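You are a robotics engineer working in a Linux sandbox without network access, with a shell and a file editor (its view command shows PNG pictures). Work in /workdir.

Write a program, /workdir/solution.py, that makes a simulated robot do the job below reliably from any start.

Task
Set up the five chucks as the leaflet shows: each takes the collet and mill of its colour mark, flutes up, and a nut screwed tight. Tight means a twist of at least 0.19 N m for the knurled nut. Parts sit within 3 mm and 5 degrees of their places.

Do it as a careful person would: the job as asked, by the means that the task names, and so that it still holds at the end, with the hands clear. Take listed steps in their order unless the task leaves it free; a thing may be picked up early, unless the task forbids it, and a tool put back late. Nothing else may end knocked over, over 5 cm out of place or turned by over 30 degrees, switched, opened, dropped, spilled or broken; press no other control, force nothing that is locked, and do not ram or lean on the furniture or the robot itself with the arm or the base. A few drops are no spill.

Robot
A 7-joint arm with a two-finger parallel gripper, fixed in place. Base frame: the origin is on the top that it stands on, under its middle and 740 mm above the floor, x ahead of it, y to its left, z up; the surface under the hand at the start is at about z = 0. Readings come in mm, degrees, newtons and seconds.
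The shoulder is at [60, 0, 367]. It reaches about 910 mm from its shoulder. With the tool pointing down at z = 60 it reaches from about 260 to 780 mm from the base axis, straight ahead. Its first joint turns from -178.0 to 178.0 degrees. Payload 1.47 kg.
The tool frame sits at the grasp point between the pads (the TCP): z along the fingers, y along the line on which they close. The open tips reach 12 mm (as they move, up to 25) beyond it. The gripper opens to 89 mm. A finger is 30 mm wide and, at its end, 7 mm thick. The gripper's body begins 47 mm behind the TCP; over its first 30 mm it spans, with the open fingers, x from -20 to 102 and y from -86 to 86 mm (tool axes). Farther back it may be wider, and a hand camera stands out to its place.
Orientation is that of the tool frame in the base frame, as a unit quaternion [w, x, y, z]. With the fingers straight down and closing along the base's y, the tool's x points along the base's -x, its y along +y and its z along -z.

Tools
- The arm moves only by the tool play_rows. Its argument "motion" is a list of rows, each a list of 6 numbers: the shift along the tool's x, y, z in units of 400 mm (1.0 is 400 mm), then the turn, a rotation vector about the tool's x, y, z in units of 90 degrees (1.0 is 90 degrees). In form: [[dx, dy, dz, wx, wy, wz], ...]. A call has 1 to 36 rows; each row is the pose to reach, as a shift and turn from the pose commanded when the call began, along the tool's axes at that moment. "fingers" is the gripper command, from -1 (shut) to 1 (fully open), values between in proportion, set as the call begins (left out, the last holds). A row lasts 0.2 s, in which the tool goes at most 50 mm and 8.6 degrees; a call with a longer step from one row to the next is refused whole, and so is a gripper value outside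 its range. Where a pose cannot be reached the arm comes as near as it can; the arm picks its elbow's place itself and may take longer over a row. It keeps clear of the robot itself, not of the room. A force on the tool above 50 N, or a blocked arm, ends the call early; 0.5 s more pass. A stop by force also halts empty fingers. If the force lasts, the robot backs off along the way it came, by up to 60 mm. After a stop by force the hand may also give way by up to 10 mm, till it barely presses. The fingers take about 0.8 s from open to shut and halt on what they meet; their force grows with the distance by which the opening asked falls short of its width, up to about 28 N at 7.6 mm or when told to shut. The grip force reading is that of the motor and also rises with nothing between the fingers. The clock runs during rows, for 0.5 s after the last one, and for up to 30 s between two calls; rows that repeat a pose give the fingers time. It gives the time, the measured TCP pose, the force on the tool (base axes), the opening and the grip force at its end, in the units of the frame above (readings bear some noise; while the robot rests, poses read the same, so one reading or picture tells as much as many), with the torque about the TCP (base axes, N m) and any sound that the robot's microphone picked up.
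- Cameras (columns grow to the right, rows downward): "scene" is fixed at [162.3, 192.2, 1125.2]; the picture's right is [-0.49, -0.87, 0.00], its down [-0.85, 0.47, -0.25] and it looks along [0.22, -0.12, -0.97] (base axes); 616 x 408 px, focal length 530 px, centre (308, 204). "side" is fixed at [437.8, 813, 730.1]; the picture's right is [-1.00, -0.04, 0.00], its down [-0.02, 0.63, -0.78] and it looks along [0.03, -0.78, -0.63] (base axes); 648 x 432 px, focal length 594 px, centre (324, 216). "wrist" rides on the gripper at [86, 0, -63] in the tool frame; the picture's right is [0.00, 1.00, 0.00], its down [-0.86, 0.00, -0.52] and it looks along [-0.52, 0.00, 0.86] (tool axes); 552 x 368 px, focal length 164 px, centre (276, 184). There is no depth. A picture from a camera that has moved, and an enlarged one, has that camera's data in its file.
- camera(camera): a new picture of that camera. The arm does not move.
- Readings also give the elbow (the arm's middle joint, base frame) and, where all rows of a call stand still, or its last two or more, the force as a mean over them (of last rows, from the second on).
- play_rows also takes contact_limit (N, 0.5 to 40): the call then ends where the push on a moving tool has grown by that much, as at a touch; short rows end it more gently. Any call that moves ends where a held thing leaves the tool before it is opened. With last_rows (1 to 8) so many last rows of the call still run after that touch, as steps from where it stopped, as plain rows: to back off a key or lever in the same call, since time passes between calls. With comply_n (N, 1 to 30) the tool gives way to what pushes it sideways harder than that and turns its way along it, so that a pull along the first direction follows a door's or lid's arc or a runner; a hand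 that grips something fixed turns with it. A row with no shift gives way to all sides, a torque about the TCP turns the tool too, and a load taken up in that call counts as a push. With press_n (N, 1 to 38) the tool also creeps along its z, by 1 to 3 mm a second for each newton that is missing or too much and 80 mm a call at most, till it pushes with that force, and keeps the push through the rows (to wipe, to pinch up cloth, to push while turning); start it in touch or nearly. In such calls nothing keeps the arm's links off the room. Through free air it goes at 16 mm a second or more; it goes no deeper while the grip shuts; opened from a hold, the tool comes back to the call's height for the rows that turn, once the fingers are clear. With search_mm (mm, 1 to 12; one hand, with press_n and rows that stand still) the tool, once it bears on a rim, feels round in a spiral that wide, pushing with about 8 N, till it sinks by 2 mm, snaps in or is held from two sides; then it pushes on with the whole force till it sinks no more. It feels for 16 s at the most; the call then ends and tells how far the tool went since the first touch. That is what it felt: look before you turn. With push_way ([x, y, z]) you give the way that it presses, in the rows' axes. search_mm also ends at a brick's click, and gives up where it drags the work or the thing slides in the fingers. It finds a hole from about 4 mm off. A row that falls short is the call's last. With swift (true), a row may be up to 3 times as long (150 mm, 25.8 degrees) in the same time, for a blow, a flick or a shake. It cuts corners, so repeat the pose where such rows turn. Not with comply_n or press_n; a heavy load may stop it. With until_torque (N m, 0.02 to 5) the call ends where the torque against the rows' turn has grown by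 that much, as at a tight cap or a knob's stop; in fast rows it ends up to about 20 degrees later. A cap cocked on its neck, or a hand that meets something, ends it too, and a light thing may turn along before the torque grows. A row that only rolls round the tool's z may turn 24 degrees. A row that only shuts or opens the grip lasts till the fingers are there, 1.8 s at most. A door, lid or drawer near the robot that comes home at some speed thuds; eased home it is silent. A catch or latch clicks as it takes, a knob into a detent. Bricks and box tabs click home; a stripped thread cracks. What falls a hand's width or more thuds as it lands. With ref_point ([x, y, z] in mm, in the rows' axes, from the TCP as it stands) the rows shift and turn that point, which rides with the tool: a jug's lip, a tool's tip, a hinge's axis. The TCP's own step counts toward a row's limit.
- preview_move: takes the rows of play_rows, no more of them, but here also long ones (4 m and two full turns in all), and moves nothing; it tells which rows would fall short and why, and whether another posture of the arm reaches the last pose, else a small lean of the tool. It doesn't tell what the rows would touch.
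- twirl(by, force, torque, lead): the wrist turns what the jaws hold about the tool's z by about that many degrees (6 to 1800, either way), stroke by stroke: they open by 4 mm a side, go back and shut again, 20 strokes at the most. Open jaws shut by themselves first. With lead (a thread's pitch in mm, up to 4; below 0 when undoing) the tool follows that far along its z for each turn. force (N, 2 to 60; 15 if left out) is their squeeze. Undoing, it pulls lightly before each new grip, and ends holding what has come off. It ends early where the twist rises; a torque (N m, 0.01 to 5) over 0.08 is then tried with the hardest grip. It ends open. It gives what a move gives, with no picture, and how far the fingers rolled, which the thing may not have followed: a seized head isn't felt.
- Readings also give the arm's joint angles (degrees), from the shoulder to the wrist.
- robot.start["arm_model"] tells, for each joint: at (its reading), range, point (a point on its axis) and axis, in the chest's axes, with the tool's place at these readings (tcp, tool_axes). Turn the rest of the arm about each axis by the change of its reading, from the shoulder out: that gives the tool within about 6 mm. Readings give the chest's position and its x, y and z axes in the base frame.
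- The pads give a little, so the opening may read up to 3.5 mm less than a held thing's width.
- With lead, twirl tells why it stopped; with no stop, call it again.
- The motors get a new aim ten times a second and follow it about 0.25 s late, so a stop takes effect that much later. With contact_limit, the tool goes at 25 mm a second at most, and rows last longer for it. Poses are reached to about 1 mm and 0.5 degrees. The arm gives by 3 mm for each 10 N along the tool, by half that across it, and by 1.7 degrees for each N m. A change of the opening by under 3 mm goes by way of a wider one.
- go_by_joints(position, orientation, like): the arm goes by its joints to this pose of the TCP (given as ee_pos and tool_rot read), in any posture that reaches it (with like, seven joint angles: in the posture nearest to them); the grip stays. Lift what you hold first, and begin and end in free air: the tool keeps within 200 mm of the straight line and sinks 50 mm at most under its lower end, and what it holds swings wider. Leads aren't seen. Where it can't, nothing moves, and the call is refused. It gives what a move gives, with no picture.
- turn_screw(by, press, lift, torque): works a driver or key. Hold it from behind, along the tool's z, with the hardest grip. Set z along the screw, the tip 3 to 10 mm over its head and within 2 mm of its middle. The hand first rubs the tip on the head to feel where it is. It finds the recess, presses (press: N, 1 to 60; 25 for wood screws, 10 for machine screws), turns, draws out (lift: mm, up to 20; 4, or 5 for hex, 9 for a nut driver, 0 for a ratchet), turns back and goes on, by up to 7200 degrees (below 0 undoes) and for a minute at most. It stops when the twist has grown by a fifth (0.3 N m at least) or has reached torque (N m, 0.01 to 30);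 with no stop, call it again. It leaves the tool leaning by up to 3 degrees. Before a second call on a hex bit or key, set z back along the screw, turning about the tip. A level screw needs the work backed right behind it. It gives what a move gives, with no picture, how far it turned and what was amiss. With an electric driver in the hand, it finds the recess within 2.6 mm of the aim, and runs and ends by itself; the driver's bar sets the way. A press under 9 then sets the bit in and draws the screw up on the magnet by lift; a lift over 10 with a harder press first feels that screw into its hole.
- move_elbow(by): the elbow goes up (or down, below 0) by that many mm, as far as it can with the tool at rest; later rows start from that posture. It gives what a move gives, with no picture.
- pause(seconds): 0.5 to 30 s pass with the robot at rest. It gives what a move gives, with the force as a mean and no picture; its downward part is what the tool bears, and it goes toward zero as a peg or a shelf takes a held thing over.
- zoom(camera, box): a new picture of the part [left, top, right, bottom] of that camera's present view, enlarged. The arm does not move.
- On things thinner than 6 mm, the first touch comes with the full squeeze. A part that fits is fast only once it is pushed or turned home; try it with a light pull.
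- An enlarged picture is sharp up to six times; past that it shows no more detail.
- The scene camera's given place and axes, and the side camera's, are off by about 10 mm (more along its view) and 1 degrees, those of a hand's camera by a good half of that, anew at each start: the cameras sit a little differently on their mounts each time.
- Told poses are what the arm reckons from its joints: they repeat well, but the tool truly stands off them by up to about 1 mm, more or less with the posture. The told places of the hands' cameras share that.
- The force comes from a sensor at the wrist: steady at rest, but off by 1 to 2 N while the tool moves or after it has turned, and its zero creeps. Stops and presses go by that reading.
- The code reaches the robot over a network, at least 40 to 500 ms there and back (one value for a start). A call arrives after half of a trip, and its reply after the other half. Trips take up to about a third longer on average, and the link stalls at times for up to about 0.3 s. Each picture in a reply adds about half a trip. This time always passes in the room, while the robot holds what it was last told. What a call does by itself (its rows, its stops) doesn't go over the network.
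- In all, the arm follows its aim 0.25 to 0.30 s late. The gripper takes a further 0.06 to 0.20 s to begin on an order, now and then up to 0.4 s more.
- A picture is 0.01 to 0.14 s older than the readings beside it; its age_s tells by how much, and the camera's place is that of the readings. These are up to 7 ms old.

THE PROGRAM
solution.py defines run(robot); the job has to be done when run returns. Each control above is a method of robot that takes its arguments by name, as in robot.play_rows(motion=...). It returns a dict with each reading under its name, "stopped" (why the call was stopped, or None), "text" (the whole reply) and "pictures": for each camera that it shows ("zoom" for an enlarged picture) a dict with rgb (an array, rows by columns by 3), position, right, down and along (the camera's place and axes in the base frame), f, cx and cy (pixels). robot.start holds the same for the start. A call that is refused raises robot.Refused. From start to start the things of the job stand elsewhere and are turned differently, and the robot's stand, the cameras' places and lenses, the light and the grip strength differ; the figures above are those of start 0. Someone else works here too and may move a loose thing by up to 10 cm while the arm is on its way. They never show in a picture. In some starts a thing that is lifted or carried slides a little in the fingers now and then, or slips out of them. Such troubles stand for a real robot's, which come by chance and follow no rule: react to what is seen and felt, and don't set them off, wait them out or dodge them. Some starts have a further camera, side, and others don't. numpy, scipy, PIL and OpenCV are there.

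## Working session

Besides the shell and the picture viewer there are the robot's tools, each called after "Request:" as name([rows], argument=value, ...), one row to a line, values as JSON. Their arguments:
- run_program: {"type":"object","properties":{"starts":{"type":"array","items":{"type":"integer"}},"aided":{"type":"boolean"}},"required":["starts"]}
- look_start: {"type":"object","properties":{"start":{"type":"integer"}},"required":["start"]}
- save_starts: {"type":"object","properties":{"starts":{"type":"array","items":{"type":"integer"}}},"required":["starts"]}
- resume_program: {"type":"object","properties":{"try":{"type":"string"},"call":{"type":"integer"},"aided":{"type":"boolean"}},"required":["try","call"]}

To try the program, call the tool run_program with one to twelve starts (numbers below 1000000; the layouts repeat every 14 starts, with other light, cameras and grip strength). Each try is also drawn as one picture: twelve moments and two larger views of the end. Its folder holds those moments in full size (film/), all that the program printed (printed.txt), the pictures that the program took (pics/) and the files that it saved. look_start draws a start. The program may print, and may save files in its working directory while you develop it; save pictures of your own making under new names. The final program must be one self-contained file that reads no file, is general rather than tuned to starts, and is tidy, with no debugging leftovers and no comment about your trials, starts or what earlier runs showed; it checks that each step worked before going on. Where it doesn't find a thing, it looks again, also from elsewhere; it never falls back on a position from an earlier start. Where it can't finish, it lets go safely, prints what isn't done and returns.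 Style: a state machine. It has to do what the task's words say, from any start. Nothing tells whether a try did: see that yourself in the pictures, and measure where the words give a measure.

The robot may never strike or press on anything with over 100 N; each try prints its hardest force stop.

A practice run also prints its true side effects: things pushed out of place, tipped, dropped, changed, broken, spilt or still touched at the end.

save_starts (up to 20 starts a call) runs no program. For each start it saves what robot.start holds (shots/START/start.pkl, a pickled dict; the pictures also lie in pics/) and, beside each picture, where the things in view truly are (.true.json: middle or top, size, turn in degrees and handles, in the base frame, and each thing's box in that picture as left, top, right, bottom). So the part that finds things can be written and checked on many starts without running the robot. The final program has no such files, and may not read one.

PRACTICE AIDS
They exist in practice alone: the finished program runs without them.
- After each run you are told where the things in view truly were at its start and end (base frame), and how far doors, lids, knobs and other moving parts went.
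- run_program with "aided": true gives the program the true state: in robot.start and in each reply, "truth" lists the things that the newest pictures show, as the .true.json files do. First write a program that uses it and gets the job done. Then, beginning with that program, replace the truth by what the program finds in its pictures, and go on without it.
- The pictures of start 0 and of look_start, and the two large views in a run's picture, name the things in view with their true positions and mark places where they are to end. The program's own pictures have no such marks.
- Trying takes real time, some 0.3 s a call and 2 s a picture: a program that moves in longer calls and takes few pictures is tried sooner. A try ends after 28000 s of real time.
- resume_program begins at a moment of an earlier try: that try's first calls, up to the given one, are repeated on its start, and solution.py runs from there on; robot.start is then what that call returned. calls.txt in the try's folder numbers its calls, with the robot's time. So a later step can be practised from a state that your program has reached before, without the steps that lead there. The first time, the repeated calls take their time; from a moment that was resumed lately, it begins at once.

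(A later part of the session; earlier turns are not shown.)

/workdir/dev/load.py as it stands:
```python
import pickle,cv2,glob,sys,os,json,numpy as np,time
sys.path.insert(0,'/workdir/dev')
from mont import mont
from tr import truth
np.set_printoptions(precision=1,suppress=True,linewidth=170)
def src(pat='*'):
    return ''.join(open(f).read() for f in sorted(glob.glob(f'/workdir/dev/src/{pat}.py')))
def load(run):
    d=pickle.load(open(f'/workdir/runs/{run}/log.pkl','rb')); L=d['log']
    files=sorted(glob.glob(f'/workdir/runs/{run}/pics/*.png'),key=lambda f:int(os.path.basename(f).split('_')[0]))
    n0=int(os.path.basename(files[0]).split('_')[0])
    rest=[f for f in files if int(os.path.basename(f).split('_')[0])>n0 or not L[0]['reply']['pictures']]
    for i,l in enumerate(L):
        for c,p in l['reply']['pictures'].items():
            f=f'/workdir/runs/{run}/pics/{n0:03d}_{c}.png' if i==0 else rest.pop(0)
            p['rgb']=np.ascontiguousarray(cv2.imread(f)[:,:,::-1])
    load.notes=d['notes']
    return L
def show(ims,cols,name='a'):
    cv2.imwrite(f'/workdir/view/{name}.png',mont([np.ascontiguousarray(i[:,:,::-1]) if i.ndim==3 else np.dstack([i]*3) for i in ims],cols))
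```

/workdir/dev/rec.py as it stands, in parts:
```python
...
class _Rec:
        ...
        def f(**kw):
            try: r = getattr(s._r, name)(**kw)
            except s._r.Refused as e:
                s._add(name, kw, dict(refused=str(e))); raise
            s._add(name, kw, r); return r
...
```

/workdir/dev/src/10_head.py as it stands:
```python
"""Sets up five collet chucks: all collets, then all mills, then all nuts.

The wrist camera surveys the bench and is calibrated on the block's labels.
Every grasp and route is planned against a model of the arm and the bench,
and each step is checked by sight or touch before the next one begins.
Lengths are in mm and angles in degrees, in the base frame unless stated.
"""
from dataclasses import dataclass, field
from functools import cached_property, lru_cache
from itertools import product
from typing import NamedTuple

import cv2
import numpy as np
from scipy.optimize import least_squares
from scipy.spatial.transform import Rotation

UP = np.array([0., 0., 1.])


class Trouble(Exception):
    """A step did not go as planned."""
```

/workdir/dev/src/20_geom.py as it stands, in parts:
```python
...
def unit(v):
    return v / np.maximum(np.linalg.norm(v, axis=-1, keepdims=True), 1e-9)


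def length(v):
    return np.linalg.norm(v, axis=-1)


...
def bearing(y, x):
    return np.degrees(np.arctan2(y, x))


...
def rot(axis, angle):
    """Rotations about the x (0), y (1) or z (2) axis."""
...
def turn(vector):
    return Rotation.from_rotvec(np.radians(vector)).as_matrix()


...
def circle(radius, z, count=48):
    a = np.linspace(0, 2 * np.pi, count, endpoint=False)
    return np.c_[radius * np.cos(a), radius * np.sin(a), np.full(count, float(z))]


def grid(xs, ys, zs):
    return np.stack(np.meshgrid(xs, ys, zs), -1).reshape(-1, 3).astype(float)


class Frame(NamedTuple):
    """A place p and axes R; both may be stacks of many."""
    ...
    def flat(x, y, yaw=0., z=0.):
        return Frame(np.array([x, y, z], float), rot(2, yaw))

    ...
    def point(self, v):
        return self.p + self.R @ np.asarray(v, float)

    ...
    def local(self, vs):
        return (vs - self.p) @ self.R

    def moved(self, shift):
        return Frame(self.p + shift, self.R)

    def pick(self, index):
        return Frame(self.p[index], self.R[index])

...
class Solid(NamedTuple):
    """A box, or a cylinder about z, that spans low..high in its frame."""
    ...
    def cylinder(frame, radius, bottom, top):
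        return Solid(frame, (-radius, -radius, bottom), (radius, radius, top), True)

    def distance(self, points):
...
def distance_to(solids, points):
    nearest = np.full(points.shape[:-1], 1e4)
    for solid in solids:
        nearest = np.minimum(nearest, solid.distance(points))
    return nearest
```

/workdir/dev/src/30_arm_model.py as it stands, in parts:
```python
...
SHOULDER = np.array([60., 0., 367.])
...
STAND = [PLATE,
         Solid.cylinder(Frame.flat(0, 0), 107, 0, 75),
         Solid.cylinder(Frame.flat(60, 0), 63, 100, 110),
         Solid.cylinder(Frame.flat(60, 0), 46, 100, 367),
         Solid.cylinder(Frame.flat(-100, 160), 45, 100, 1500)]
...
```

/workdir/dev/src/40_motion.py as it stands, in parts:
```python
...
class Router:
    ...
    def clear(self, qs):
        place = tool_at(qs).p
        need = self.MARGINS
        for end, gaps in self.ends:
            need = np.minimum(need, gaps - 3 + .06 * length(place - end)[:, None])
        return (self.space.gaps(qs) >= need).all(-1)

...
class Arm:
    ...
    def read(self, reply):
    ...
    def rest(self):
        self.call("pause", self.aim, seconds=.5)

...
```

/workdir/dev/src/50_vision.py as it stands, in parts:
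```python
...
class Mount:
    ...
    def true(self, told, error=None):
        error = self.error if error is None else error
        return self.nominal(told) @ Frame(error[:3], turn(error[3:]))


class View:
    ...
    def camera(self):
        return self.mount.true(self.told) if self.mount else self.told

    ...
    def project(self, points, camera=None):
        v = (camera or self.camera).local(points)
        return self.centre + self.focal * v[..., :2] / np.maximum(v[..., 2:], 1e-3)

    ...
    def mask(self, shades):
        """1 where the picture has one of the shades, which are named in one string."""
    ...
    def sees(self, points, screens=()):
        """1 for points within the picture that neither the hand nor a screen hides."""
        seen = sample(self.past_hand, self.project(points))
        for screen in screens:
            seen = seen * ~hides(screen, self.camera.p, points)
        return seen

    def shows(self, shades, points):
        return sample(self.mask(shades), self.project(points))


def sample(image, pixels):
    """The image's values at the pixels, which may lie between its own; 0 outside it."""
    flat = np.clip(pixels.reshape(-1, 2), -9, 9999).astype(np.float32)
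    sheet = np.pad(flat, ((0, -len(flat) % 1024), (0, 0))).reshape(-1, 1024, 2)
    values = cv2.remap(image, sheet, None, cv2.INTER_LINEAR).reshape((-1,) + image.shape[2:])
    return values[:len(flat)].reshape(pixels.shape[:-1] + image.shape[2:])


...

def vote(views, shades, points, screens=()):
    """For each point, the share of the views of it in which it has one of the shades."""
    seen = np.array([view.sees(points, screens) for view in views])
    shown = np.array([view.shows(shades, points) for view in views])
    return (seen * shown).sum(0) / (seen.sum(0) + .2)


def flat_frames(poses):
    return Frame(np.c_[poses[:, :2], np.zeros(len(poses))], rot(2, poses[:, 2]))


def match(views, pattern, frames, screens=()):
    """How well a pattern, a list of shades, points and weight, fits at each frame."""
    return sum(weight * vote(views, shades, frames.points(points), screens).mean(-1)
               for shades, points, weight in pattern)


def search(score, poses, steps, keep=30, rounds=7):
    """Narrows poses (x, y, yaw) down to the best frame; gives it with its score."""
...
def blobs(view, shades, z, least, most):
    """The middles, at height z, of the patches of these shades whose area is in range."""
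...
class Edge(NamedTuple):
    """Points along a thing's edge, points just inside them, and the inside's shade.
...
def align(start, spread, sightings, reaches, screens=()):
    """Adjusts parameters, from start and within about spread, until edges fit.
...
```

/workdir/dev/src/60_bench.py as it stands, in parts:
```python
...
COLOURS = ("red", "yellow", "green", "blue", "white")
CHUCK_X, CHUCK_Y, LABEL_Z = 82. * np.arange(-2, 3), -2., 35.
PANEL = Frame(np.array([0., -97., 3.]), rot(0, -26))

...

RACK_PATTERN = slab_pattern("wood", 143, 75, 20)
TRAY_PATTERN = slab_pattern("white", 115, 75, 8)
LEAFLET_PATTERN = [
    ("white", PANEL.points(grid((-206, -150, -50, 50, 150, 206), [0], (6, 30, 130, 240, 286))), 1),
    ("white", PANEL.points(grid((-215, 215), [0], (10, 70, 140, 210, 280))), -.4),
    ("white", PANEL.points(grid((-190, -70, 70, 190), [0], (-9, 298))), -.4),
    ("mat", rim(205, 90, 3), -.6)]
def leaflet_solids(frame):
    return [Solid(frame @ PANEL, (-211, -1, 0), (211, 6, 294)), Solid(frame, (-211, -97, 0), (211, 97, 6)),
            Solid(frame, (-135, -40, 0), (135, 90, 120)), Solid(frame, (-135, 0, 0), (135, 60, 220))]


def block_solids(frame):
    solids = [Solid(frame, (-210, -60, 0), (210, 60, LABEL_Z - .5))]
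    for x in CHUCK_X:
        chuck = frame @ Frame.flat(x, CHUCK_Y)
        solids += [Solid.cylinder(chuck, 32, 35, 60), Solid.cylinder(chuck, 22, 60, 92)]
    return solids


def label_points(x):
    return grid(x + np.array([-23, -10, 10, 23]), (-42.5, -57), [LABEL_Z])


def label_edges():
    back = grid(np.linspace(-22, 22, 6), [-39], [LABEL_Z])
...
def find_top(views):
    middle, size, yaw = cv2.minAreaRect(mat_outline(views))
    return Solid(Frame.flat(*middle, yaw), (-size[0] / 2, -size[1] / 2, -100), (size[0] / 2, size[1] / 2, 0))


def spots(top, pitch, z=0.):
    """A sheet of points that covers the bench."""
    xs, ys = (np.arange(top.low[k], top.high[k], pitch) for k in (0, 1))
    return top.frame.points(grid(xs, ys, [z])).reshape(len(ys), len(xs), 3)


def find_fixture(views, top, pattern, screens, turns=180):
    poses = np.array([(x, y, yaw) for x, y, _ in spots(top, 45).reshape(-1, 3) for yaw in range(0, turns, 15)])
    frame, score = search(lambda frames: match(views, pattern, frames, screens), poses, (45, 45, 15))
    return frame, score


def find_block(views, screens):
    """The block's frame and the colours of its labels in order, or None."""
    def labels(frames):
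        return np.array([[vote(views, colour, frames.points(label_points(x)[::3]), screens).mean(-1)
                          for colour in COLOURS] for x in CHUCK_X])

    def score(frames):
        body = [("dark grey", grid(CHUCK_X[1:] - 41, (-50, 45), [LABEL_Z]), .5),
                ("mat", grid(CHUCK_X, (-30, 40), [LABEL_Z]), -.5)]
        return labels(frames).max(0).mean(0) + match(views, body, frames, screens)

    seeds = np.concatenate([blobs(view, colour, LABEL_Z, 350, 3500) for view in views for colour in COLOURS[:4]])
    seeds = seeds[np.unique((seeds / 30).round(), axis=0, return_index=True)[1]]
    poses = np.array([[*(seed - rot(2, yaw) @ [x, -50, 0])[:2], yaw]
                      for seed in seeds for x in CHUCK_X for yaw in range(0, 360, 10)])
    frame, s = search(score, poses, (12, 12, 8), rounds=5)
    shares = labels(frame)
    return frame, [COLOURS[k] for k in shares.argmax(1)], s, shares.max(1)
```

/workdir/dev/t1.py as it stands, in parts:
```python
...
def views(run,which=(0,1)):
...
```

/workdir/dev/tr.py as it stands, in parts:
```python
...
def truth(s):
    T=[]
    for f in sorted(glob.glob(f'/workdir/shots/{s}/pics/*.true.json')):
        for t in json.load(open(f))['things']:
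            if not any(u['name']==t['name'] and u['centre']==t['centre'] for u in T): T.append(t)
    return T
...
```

View /workdir/view/a.png

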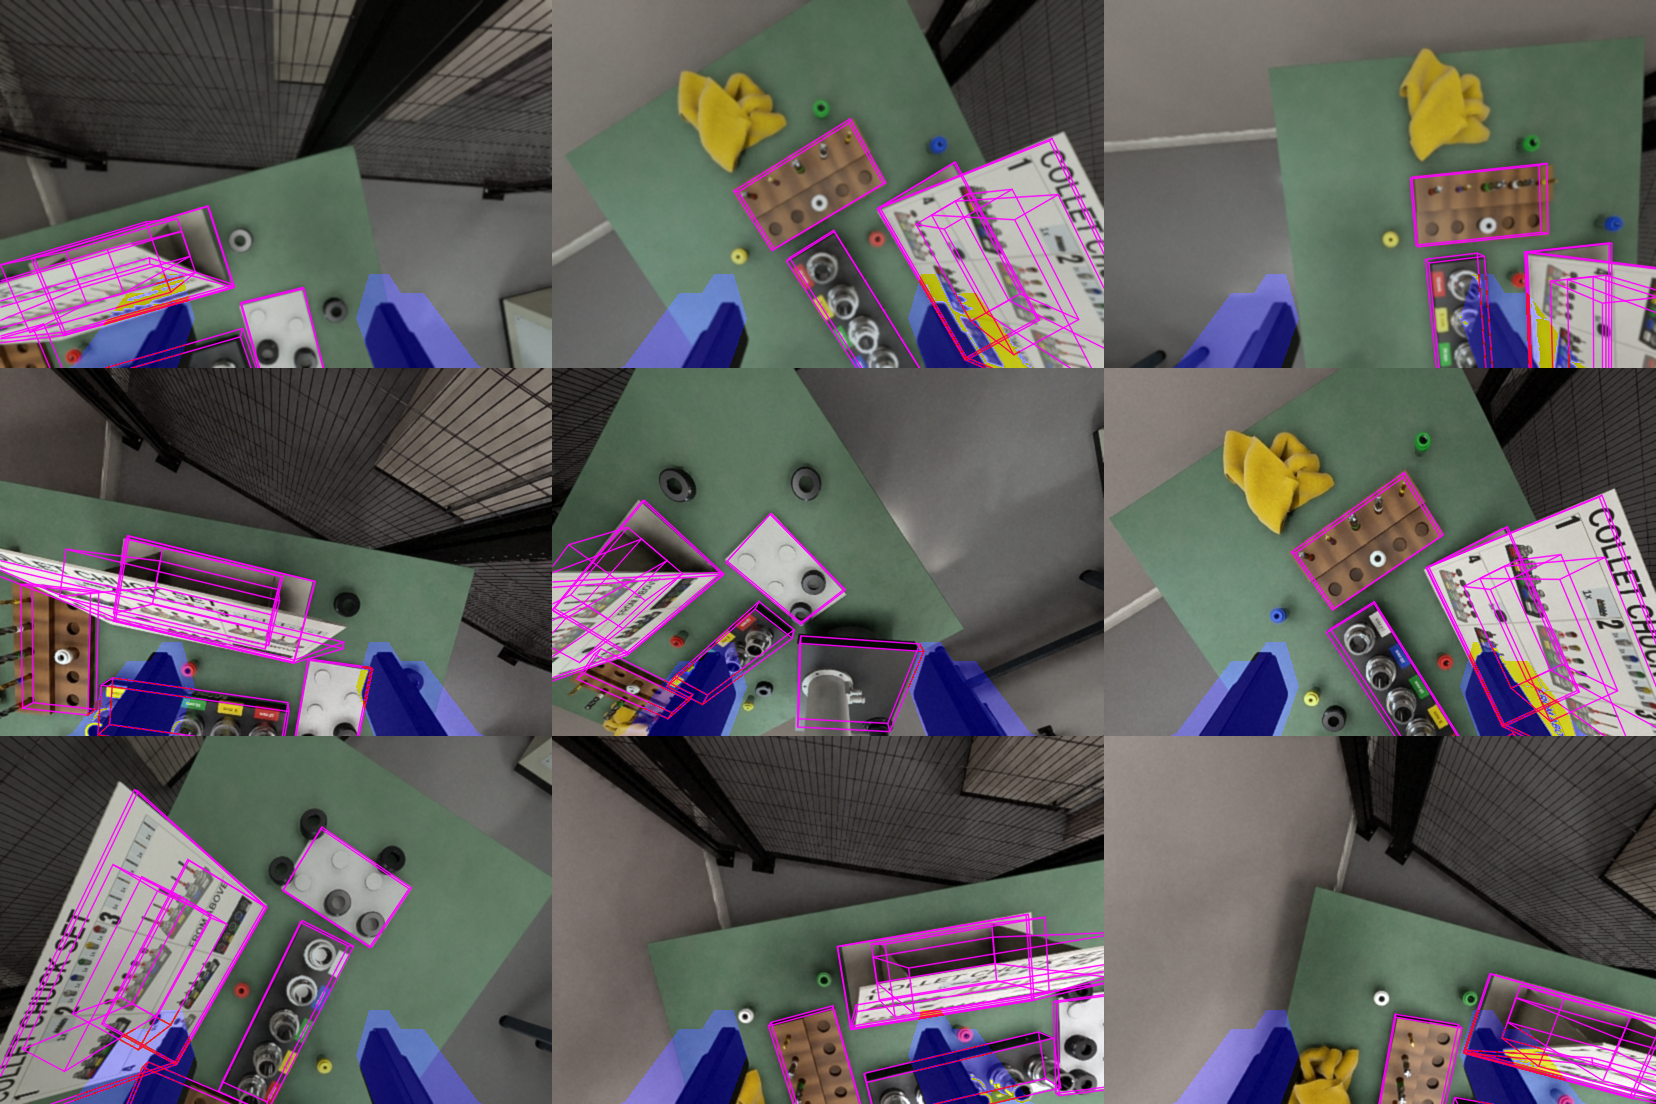

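```bash
cd /workdir/dev/src && python3 - <<'E'
s=open('60_bench.py').read()
s=s.replace("rot(0, -26))","rot(0, -28))").replace("(6, 30, 130, 240, 286)","(6, 30, 130, 240, 292)").replace("(-9, 298)","(-9, 303)").replace("(211, 6, 294)","(211, 6, 298)")
i=s.index('def find_fixture')
s=s[:i]+'''def find_fixture(views, top, pattern, screens, turns=180):
    """The frame at which a pattern fits on the bench, or None."""
    poses = np.array([(x, y, yaw) for x, y, _ in spots(top, 45).reshape(-1, 3) for yaw in range(0, turns, 15)])
    frame, score = search(lambda frames: match(views, pattern, frames, screens), poses, (45, 45, 15))
    note("fixture", round(score, 2))
    return frame if score > .25 else None


def find_block(views, screens):
    """The block's frame, and the colours of its labels from chuck to chuck."""
    def labels(frames):
        points = frames.points(grid((-23, 0, 23), (-43, -56), [LABEL_Z])[[0, 2, 3, 5]])
        places = np.stack([points + (frames.R @ [x, 0, 0])[..., None, :] for x in CHUCK_X])
        return votes(views, COLOURS, places, screens).mean(-1)

    def score(frames):
        return labels(frames).max(0).mean(0) + match(views, BLOCK_PATTERN, frames, screens)

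    seeds = np.concatenate([blobs(view, colour, LABEL_Z, 350, 3500) for view in views for colour in COLOURS[:4]])
    seeds = seeds[np.unique((seeds / 30).round(), axis=0, return_index=True)[1]]
    if len(seeds):
        poses = np.array([[*(seed - rot(2, yaw) @ [x, -50, 0])[:2], yaw]
                          for seed in seeds for x in CHUCK_X for yaw in range(0, 360, 10)])
        frame, _ = search(score, poses, (12, 12, 8), rounds=5)
        shares = labels(frame).T
        chucks, colours = linear_sum_assignment(shares, maximize=True)
        note("labels", shares[chucks, colours].round(2).tolist())
        if shares[chucks, colours].mean() > .35:
            return frame, [COLOURS[k] for k in colours]
    raise Trouble("the block is not in sight")


def fit_block(views, block, screens, reaches, calibrate=False):
    """The block's frame, fitted to its labels' edges; corrects the mount too if asked."""
    mount = views[0].mount
    start = np.r_[0., 0., 0., mount.error] if calibrate else np.zeros(3)

    def sightings(values):
        frame = block @ Frame.flat(*values[:3])
        return [(view, mount.true(view.told, values[3:] if calibrate else None), frame, label_edges)
                for view in views]

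    spread = np.array([10, 10, 3, 6, 6, 6, .7, .7, .7])[:len(start)]
    values, share = align(start, spread, sightings, reaches, screens + block_solids(block)[1:])
    note("block fit", values.round(2).tolist(), round(share, 2))
    if share < .45:
        raise Trouble("the block's labels are not where they were")
    if calibrate:
        mount.error = values[3:]
    return block @ Frame.flat(*values[:3])


def find_cloth(views, top, screens):
    """Cylinders that stand in for the heap of cloth."""
    pitch = 5
    sheet = spots(top, pitch, 20)
    depth = pitch * cv2.distanceTransform((votes(views, ["yellow"], sheet, screens)[0] > .5).astype(np.uint8),
                                          cv2.DIST_L2, 5)
    solids = []
    while depth.max() > 24 and len(solids) < 6:
        radius, middle = depth.max(), sheet.reshape(-1, 3)[depth.argmax()]
        solids.append(Solid.cylinder(Frame.flat(*middle[:2]), radius - 8, 0, 10 + .6 * radius))
        depth[length(sheet - middle) < radius] = 0
    return solids


class Bench:
    """Where the bench and the big things on it stand."""

    def __init__(self, views):
        self.top = find_top(views)
        leaflet = find_fixture(views, self.top, LEAFLET_PATTERN, [], 360)
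        self.leaflet = leaflet_solids(leaflet) if leaflet else []
        self.screens = self.leaflet[:1] + STAND[:4]
        self.block, self.colours = find_block(views, self.screens)
        rack, tray = (find_fixture(views, self.top, pattern, self.screens) for pattern in (RACK_PATTERN, TRAY_PATTERN))
        self.rack = [Solid(rack, (-143, -75, 0), (143, 75, 17))] if rack else []
        self.tray = [Solid(tray, (-115, -75, 0), (115, 75, 8)), Solid(tray, (-100, -58, 0), (100, 58, 12))] if tray else []
        self.cloth = find_cloth(views, self.top, self.screens)

    def add_rack_step(self, mills):
        """The rack is higher along the side on which the mills stand."""
        sides = [self.rack[0].frame.local(mill.frame.p)[1] for mill in mills if distance_to(self.rack, mill.frame.p) < 0]
        if sides:
            low, high = sorted((0, 75 * np.sign(np.median(sides))))
            self.rack.append(Solid(self.rack[0].frame, (-143, low, 0), (143, high, 27)))

    def chuck(self, colour, z=0.):
        return Frame(self.block.point([CHUCK_X[self.colours.index(colour)], CHUCK_Y, z]))

    def solids(self):
        return [self.top] + block_solids(self.block) + self.leaflet + self.rack + self.tray + self.cloth

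    def walls(self):
        """Nothing is known of the room beyond the bench and the robot's own sweep."""
        walls, base = [], self.top.frame.local(SHOULDER)
        for k in (0, 1):
            low, high = np.full(3, -5e3), np.full(3, 5e3)
            axis = np.arange(3) == k
            walls += [Solid(self.top.frame, np.where(axis, max(self.top.high[k] + 60, base[k] + 370), low), high),
                      Solid(self.top.frame, low, np.where(axis, min(self.top.low[k] - 60, base[k] - 370), high))]
        return walls

    def level(self, point):
        """The height of the surface that a loose part at this point would rest on."""
        flats = self.rack + self.tray[:1] + self.leaflet[1:2] + block_solids(self.block)[:1]
        return max([solid.high[2] for solid in flats if solid.distance(np.r_[point[:2], 1]) < 0], default=0.)


'''
s=s.replace('''def label_points(x):
    return grid(x + np.array([-23, -10, 10, 23]), (-42.5, -57), [LABEL_Z])


''','')
s=s.replace('''RACK_PATTERN =''','''BLOCK_PATTERN = [("dark grey", grid(CHUCK_X[1:] - 41, (-50, 45), [LABEL_Z]), .5),
                 ("mat", grid(CHUCK_X, (-30, 40), [LABEL_Z]), -.5)]
RACK_PATTERN =''')
open('60_bench.py','w').write(s)
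s=open('50_vision.py').read()
i=s.index('def vote(');j=s.index('def flat_frames')
s=s[:i]+'''def votes(views, shades, points, screens=()):
    """For each shade and point, the share of the views of the point that show the shade."""
    shown, seen = 0., .2
    for view in views:
        pixels, in_sight = view.project(points), view.sees(points, screens)
        shown = shown + in_sight * np.array([sample(view.mask(shade), pixels) for shade in shades])
        seen = seen + in_sight
    return shown / seen


'''+s[j:]
s=s.replace("vote(views, shades, frames.points(points), screens).mean(-1)","votes(views, [shades], frames.points(points), screens)[0].mean(-1)")
open('50_vision.py','w').write(s)
s=open('10_head.py').read().replace("import least_squares","import least_squares, linear_sum_assignment"); open('10_head.py','w').write(s)
E
cat > 11_dev.py <<'E'
NOTES = []
def note(*what):
    NOTES.append((len(globals().get('LOG', [])),) + what)


E
cat > 70_parts.py <<'E'
# ------------------------------------------------------------------- parts

def facing(frames, eye):
    """The frames of round parts, turned about their axes so that x faces the eye."""
    x, y, _ = np.moveaxis(((eye - frames.p)[..., None, :] @ frames.R)[..., 0, :], -1, 0)
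    return Frame(frames.p, frames.R @ rot(2, bearing(y, x)))


def arc(radius, z, half_angle, count):
    return rot(2, np.linspace(-half_angle, half_angle, count)) @ [radius, 0, z]


def round_edge(points, inside, shade):
    return Edge(points, unit(np.cross(UP, points)), np.broadcast_to(inside, points.shape), shade)


def outline(view, frame, rings, shade):
    """The outline, in a view, of a stack of rings given as radius and height."""
    points = np.concatenate([circle(radius, z, 72) for radius, z in rings])
    pixels = np.clip(view.project(frame.points(points)), -1e4, 1e4).astype(np.float32)
    return round_edge(points[cv2.convexHull(pixels, returnPoints=False)[:, 0]], points.mean(0), shade)


def flanks(view, frame, radius, heights, shade):
    """The two sides of a cylinder whose frame faces the view."""
    reach = np.degrees(np.arccos(min(1, radius / max(frame.local(view.camera.p)[0], 1))))
    points = np.concatenate([arc(radius, z, reach, 2) for z in heights])
    return Edge(points, np.broadcast_to(UP, points.shape), points * UP, shade)


def drum(radius, bottom, top, scale):
    """The outline of a short cylinder seen from above its +x side, scaled about its middle."""
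    ring = circle(radius, 0, 16)
    ring[:, 2] = -np.sign(ring[:, 0].round()) * (top - bottom) / 2
    return scale * ring + UP * (top + bottom) / 2


class Part:
    """A round part. Its frame is at its foot, with z up its axis."""
    kind = ""
    radius = height = mark = seat = 0.

    def __init__(self, colour=None):
        self.colour = colour
        self.frame = None
        self.done = False

    def __str__(self):
        return f"{self.colour} {self.kind}" if self.colour else self.kind

    def solid(self):
        return Solid.cylinder(self.frame, self.radius, 0, self.height)

    def rests(self):
        """The ways it can rest on a surface, each with its mark over the origin."""
        lying = rot(1, 90 - self.taper)
        frames = [Frame(np.zeros(3))]
        frames += [Frame.flat(0, 0, yaw) @ Frame(UP * self.radius - lying[:, 2] * self.mark, lying)
                   for yaw in range(0, 360, 15)]
        return frames

    def score(self, views, frames, screens):
        """How much the views look as if the part were at each of the frames."""
        total, seen = 0., .3
        for view in views:
            eye = view.camera.p
            turned = facing(frames, eye)
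            toward = unit(eye - frames.point(UP * self.mark))
            in_sight = view.sees(frames.point(UP * self.mark), screens) * self.visibility((toward * frames.z).sum(-1))
            for shades, points, weight in self.pattern:
                total = total + weight * in_sight * view.shows(shades, turned.points(points)).mean(-1)
            seen = seen + in_sight
        return total / seen

    def visibility(self, cosine):
        return 1.

    def spot(self, views, frames, reach, pitch, screens=()):
        """The best fit among the frames, shifted level by up to reach; with its score."""
        steps = np.arange(-reach, reach + .1, pitch)
        shifts = grid(steps, steps, [0])
        tried = Frame(np.concatenate([frame.p + shifts for frame in frames]),
                      np.repeat([frame.R for frame in frames], len(shifts), 0))
        scores = self.score(views, tried, screens)
        return tried.pick(scores.argmax()), scores.max()

    def fit(self, views, frame, spread, reaches, screens=(), **options):
        """The frame fitted to the part's edges, and the share of them that fit.

        spread is how far it may be off across its axis, along it, and in tilt.
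        """
        middle = frame @ Frame(UP * self.mark)

        def placed(values):
            return middle @ Frame(values[:3], turn([*values[3:], 0])) @ Frame(-UP * self.mark)

        def sightings(values):
            frames = [facing(placed(values), view.camera.p) for view in views]
            return [(view, view.camera, f, partial(self.edges, view, f, **options)) for view, f in zip(views, frames)]

        values, share = align(np.zeros(5), np.repeat(spread, (2, 1, 2)), sightings, reaches, screens)
        return placed(values), share


class Collet(Part):
    kind = "collet"
    radius, height, mark, seat, taper = 16., 40., 34., 62., 8.5

    @cached_property
    def pattern(self):
        return [(self.colour, drum(16, 30, 37, .75), 1), (self.colour, drum(16, 30, 37, 1.3), -1)]

    def edges(self, view, frame):
        return [outline(view, frame, ((16, 30), (16, 35), (12.5, 40)), self.colour)]


class Mill(Part):
    kind = "mill"
    mark, seat, taper = 46.5, 62., 0.
    SIZES = {"red": (12, 83), "yellow": (8, 72), "green": (16, 92), "blue": (10, 76), "white": (14, 86)}

    def __init__(self, colour):
        super().__init__(colour)
        diameter, self.height = self.SIZES[colour]
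        self.radius = diameter / 2

    @cached_property
    def pattern(self):
        r = self.radius
        beyond = np.r_[grid([r], [0], (28, 35, 58, 65)), grid([0], (-r - 4, r + 4), (44, 49))]
        return [(self.colour, np.r_[arc(r, 44.5, 35, 3), arc(r, 48.5, 35, 3)], 1), (self.colour, beyond, -1.5)]

    def visibility(self, cosine):
        return np.clip(3 * (.95 - np.abs(cosine)), .02, 1)

    def edges(self, view, frame):
        r = self.radius + .3
        return [round_edge(np.r_[arc(r, 41, 50, 9), arc(r, 52, 50, 9)], [r, 0, self.mark], self.colour),
                flanks(view, frame, r, np.linspace(43, 50, 7), self.colour)]


class Nut(Part):
    kind = "nut"
    radius, height, mark, seat, taper = 27., 22., 11., 85., 0.
    pattern = [("dark grey", drum(27, 0, 20, .85), .6), ("dark", drum(27, 0, 20, .85), .4),
               ("dark grey", drum(27, 0, 20, 1.25), -.7)]

    def rests(self):
        return [Frame(np.zeros(3))]

    def edges(self, view, frame):
        return [outline(view, frame, ((27, 0), (27, 19), (24, 22)), "darker"),
                round_edge(circle(13.2, 22, 32), UP * 22, "any")]


def peaks(image, sheet, size, count):
    """The points of a sheet at which an image has its strongest patches of about this size."""
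    response = cv2.GaussianBlur(image, (0, 0), size) - cv2.GaussianBlur(image, (0, 0), 2 * size)
    top = (response >= cv2.dilate(response, np.ones((9, 9)))) & (response > .02)
    return sheet[top][np.argsort(-response[top])[:count]]


class Finder:
    """Looks for loose parts in the views of a survey."""
    PITCH = 3

    def __init__(self, views, bench):
        self.views, self.bench = views, bench
        self.screens = bench.screens + [Solid(bench.block, (-205, -55, 0), (205, 55, 33)),
                                        Solid(bench.block, (-185, -22, 0), (185, 18, 90))]
        self.seeds = {shade: [] for shade in COLOURS + ("dark grey",)}
        for z in (12, 35, 51):
            sheet = spots(bench.top, self.PITCH, z)
            for shade, image in zip(self.seeds, votes(views, list(self.seeds), sheet, self.screens)):
                self.seeds[shade] += list(peaks(image, sheet, 2.5 if shade in COLOURS else 6, 14))

    def candidates(self, part):
        """Scores and frames at which the part may be, the best first."""
        found = []
        for seed in self.seeds[part.colour or "dark grey"]:
            level = self.bench.level(seed)
            frames = [rest.moved([*seed[:2], level]) for rest in part.rests()]
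            if part.colour and distance_to(self.bench.rack, np.r_[seed[:2], 1]) < 0:
                frames[0] = Frame.flat(*seed[:2], z=5)
            frames = [frame for frame in frames if abs(frame.point(UP * part.mark)[2] - seed[2]) < 13]
            if frames:
                frame, _ = part.spot(self.views, frames, 9, 3, self.screens)
                found.append(part.spot(self.views, [frame], 4, 1, self.screens)[::-1])
        return sorted(found, key=lambda entry: -entry[0])


E
sed -i 's/import cached_property, lru_cache/import cached_property, lru_cache, partial/' 10_head.py
cd /workdir/dev && cat > t2.py <<'E'
from t1 import *
for s in map(int,sys.argv[1:]):
    NOTES.clear()
    V,m=views(f'008_start{s}',(0,1)); t=[time.time()]
    B=Bench(V); t.append(time.time()); b=fit_block(V,B.block,B.screens,(12,7,4,2),True); t.append(time.time())
    B=Bench(V); B.block=b; t.append(time.time()); F=Finder(V,B); t.append(time.time())
    T=truth(s)+[dict(name='green-topped collet',centre=[532,-70,20])]
    print('==',s,[n[2:] for n in NOTES[4:]],b.p[:2]-T[0]['centre'][:2])
    for K in (Collet,Mill):
        o=''
        for c in COLOURS:
            p=K(c); C=F.candidates(p); tt=[x for x in T if c in x['name'] and p.kind in x['name']][0]
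            e=[length(f.point(UP*p.height/2)-tt['centre']) for _,f in C]
            good=max([x[0] for x,d in zip(C,e) if d<12],default=0); bad=max([x[0] for x,d in zip(C,e) if d>=12],default=0)
            o+=' %s %.2f/%.2f e%.0f%s'%(c[0],good,bad,e[0] if e else -1,' !!' if bad>=good else '')
        print('  ',o)
    C=F.candidates(Nut()); N=np.array([x['centre'] for x in T if 'nut' in x['name']])
    t.append(time.time())
    print('   ',' '.join('%.2f e%.0f'%(sc,length(N[:,:2]-f.p[:2]).min()) for sc,f in C[:7]),np.diff(t))
E
python3 t2.py 0 1 2 3 4 5 > /tmp/a & python3 t2.py 6 8 9 10 12 13 > /tmp/b; wait; cat /tmp/a /tmp/b | sed 's/np.float64//g'
```

```text
== 0 [([-6.59, 8.86, -0.12, -0.69, -5.94, 0.84, -0.1, 0.13, 0.1], (0.88)), (np.float32(0.58),), ([0.949999988079071, 0.8399999737739563, 0.6600000262260437, 0.6200000047683716, 0.6299999952316284],), (np.float32(0.82),), (np.float32(0.73),)] [-2.2 -5. ]
    r 0.92/0.57 e6 y 0.94/0.57 e6 g 0.88/0.49 e7 b 0.91/0.58 e10 w 0.91/0.61 e7
    r 0.72/0.87 e228 !! y 0.62/0.55 e8 g 0.40/0.87 e386 !! b 0.00/0.79 e457 !! w 0.00/0.79 e248 !!
    0.70 e7 0.68 e7 0.67 e6 0.62 e8 0.47 e116 0.41 e114 0.37 e150 [6.3 0.2 4.6 1.4 5.8]
== 1 [([8.58, -7.55, -1.73, 0.69, 9.42, -8.55, 0.7, -0.2, 0.12], (0.49)), (np.float32(0.57),), ([0.8799999952316284, 0.8500000238418579, 0.47999998927116394, 0.4399999976158142, 0.5600000023841858],), (np.float32(0.82),), (np.float32(0.73),)] [ 1.7 -3. ]
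    r 0.81/0.45 e2 y 0.74/0.59 e3 g 0.53/0.58 e19 !! b 0.91/0.59 e2 w 0.93/0.65 e3
    r 0.77/0.60 e8 y 0.44/0.50 e359 !! g 0.39/0.66 e359 !! b 0.00/0.70 e462 !! w 0.00/0.76 e323 !!
    0.83 e3 0.77 e3 0.57 e3 0.55 e2 0.53 e5 0.45 e420 0.36 e145 [6.7 0.3 7.2 1.9 7. ]
== 2 [([-1.78, -4.15, 0.0, -4.37, -0.56, -1.56, -0.04, -0.09, -0.02], (0.86)), (np.float32(0.6),), ([0.800000011920929, 0.949999988079071, 0.8799999952316284, 0.9100000262260437, 0.800000011920929],), (np.float32(0.8),), (np.float32(0.69),)] [ 2.2 -0.1]
    r 0.96/0.50 e1 y 0.90/0.56 e1 g 0.86/0.55 e5 b 0.93/0.58 e2 w 0.92/0.66 e3
    r 0.82/0.61 e2 y 0.78/0.58 e3 g 0.40/0.86 e380 !! b 0.43/0.89 e450 !! w 0.00/0.78 e333 !!
    0.84 e2 0.80 e2 0.72 e1 0.68 e1 0.60 e2 0.44 e148 0.38 e815 [7.2 0.3 6.7 2.5 9.2]
== 3 [([0.38, -0.05, -0.74, -1.8, 1.48, 1.38, 0.14, -0.09, -0.11], (0.97)), (np.float32(0.69),), ([0.5299999713897705, 0.8500000238418579, 0.7099999785423279, 0.7900000214576721, 0.9700000286102295],), (np.float32(0.82),), (np.float32(0.8),)] [-2.8 -3.8]
    r 0.85/0.52 e4 y 0.87/0.54 e0 g 0.95/0.54 e2 b 0.91/0.64 e0 w 0.91/0.51 e1
    r 0.81/0.67 e2 y 0.76/0.42 e2 g 0.67/0.48 e2 b 0.36/0.83 e383 !! w 0.00/0.78 e496 !!
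    0.85 e0 0.85 e3 0.79 e2 0.76 e2 0.65 e3 0.58 e173 0.42 e298 [ 8.1  0.3  7.9  2.3 11.8]
== 4 [([-2.91, 0.08, 0.23, 0.45, -4.35, -2.29, 0.13, 0.01, -0.07], (0.99)), (np.float32(0.68),), ([0.7799999713897705, 0.949999988079071, 0.8399999737739563, 0.6899999976158142, 0.7799999713897705],), (np.float32(0.83),), (np.float32(0.84),)] [-3.8  2. ]
    r 0.93/0.56 e4 y 0.93/0.74 e4 g 0.76/0.58 e6 b 0.96/0.57 e4 w 0.91/0.62 e4
    r 0.72/0.78 e210 !! y 0.80/0.58 e4 g 0.61/0.79 e347 !! b 0.00/0.86 e463 !! w 0.00/0.65 e503 !!
    0.92 e2 0.88 e3 0.84 e2 0.76 e2 0.70 e3 0.61 e318 0.50 e106 [5.3 0.2 6.9 2.6 7.4]
== 5 [([-0.9, 2.89, -0.49, -0.12, 0.64, 3.2, -0.07, 0.37, 0.02], (0.97)), (np.float32(0.63),), ([0.9700000286102295, 0.9800000190734863, 0.9599999785423279, 0.949999988079071, 0.9599999785423279],), (np.float32(0.79),), (np.float32(0.77),)] [-2.3  2.5]
    r 0.95/0.43 e2 y 0.90/0.59 e0 g 0.91/0.51 e1 b 0.90/0.60 e2 w 0.95/0.60 e3
    r 0.83/0.39 e2 y 0.66/0.52 e4 g 0.74/0.49 e3 b 0.48/0.68 e304 !! w 0.00/0.78 e286 !!
    0.77 e3 0.74 e2 0.71 e2 0.70 e3 0.62 e429 0.61 e2 0.56 e162 [ 7.4  0.2  7.3  2.4 10.5]
== 6 [([2.69, -3.33, -0.65, 1.86, 2.98, -8.12, 0.28, -0.62, -0.37], (0.9)), (np.float32(0.63),), ([0.800000011920929, 0.949999988079071, 0.8999999761581421, 0.7300000190734863, 0.7400000095367432],), (np.float32(0.8),), (np.float32(0.74),)] [ 0.1 -1.8]
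    r 0.95/0.57 e2 y 0.93/0.60 e3 g 0.87/0.65 e2 b 0.94/0.60 e3 w 0.70/0.68 e4
    r 0.83/0.74 e4 y 0.59/0.55 e4 g 0.57/0.86 e386 !! b 0.00/0.77 e475 !! w 0.00/0.77 e651 !!
    0.82 e1 0.80 e1 0.76 e2 0.69 e2 0.66 e2 0.57 e322 0.53 e162 [7.  0.2 4.5 1.7 6. ]
== 8 [([-4.11, 0.24, -0.15, -0.27, 1.94, -5.75, 0.09, -0.68, 0.01], (0.8)), (np.float32(0.61),), ([0.7900000214576721, 0.8299999833106995, 0.949999988079071, 0.8799999952316284, 0.8799999952316284],), (np.float32(0.8),), (np.float32(0.7),)] [-4.   2.7]
    r 0.93/0.57 e4 y 0.93/0.60 e1 g 0.78/0.54 e5 b 0.93/0.54 e0 w 0.93/0.65 e5
    r 0.87/0.76 e2 y 0.00/0.58 e351 !! g 0.61/0.74 e407 !! b 0.55/0.82 e431 !! w 0.00/0.76 e357 !!
    0.79 e1 0.79 e0 0.65 e4 0.65 e1 0.64 e3 0.55 e204 0.50 e780 [6.3 0.2 5.1 1.9 5.5]
== 9 [([0.05, 2.75, 0.43, -2.64, -1.23, -2.83, -0.05, 0.47, -0.11], (1.0)), (np.float32(0.62),), ([0.949999988079071, 0.8799999952316284, 0.75, 0.699999988079071, 0.8600000143051147],), (np.float32(0.81),), (np.float32(0.73),)] [ 0.8 -0.4]
    r 0.97/0.56 e2 y 0.90/0.66 e1 g 0.95/0.58 e2 b 0.89/0.52 e5 w 0.73/0.60 e5
    r 0.84/0.73 e3 y 0.67/0.58 e3 g 0.64/0.87 e387 !! b 0.29/0.85 e474 !! w 0.00/0.78 e398 !!
    0.83 e3 0.78 e2 0.72 e2 0.70 e1 0.68 e1 0.53 e265 0.52 e366 [7.9 0.3 6.6 2.3 9.7]
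== 10 [([1.78, 2.23, -0.28, 5.67, 4.52, -1.64, 0.05, -0.56, 0.15], (0.96)), (np.float32(0.58),), ([0.949999988079071, 0.9200000166893005, 0.7400000095367432, 0.7699999809265137, 0.7900000214576721],), (np.float32(0.72),), (np.float32(0.79),)] [ 2.8 -2.2]
    r 0.78/0.62 e6 y 0.88/0.58 e5 g 0.89/0.62 e5 b 0.77/0.59 e8 w 0.87/0.58 e4
    r 0.73/0.70 e10 y 0.37/0.54 e375 !! g 0.36/0.87 e400 !! b 0.00/0.73 e466 !! w 0.00/0.70 e229 !!
    0.84 e3 0.77 e5 0.74 e3 0.73 e6 0.64 e3 0.54 e275 0.46 e468 [ 7.9  0.3  7.3  2.7 10. ]
== 12 [([4.14, 7.48, 1.13, 0.5, 0.83, -2.02, -0.12, 0.46, -0.18], (0.89)), (np.float32(0.59),), ([0.75, 0.949999988079071, 0.8100000023841858, 0.7200000286102295, 0.7699999809265137],), (np.float32(0.85),), (np.float32(0.82),)] [ 2.3 -7.9]
    r 0.90/0.61 e9 y 0.93/0.52 e5 g 0.95/0.64 e3 b 0.86/0.58 e9 w 0.92/0.61 e6
    r 0.68/0.73 e216 !! y 0.67/0.56 e8 g 0.44/0.87 e371 !! b 0.00/0.77 e467 !! w 0.00/0.78 e304 !!
    0.76 e2 0.75 e6 0.73 e3 0.72 e4 0.69 e4 0.58 e131 0.57 e344 [ 5.9  0.2  4.9  1.8 11.3]
== 13 [([-7.35, 3.56, 0.51, -2.06, -2.96, -0.3, 0.16, 0.11, 0.45], (0.76)), (np.float32(0.57),), ([0.800000011920929, 0.949999988079071, 0.9200000166893005, 0.7200000286102295, 0.7599999904632568],), (np.float32(0.83),), (np.float32(0.51),)] [-2.7 -7.5]
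    r 0.90/0.61 e7 y 0.87/0.59 e6 g 0.93/0.61 e7 b 0.83/0.67 e11 w 0.73/0.64 e10
    r 0.74/0.73 e10 y 0.65/0.57 e9 g 0.42/0.86 e375 !! b 0.00/0.82 e415 !! w 0.00/0.67 e456 !!
    0.82 e9 0.71 e11 0.67 e9 0.64 e7 0.58 e8 0.57 e177 0.53 e197 [9.  0.5 7.8 1.7 7. ]
```

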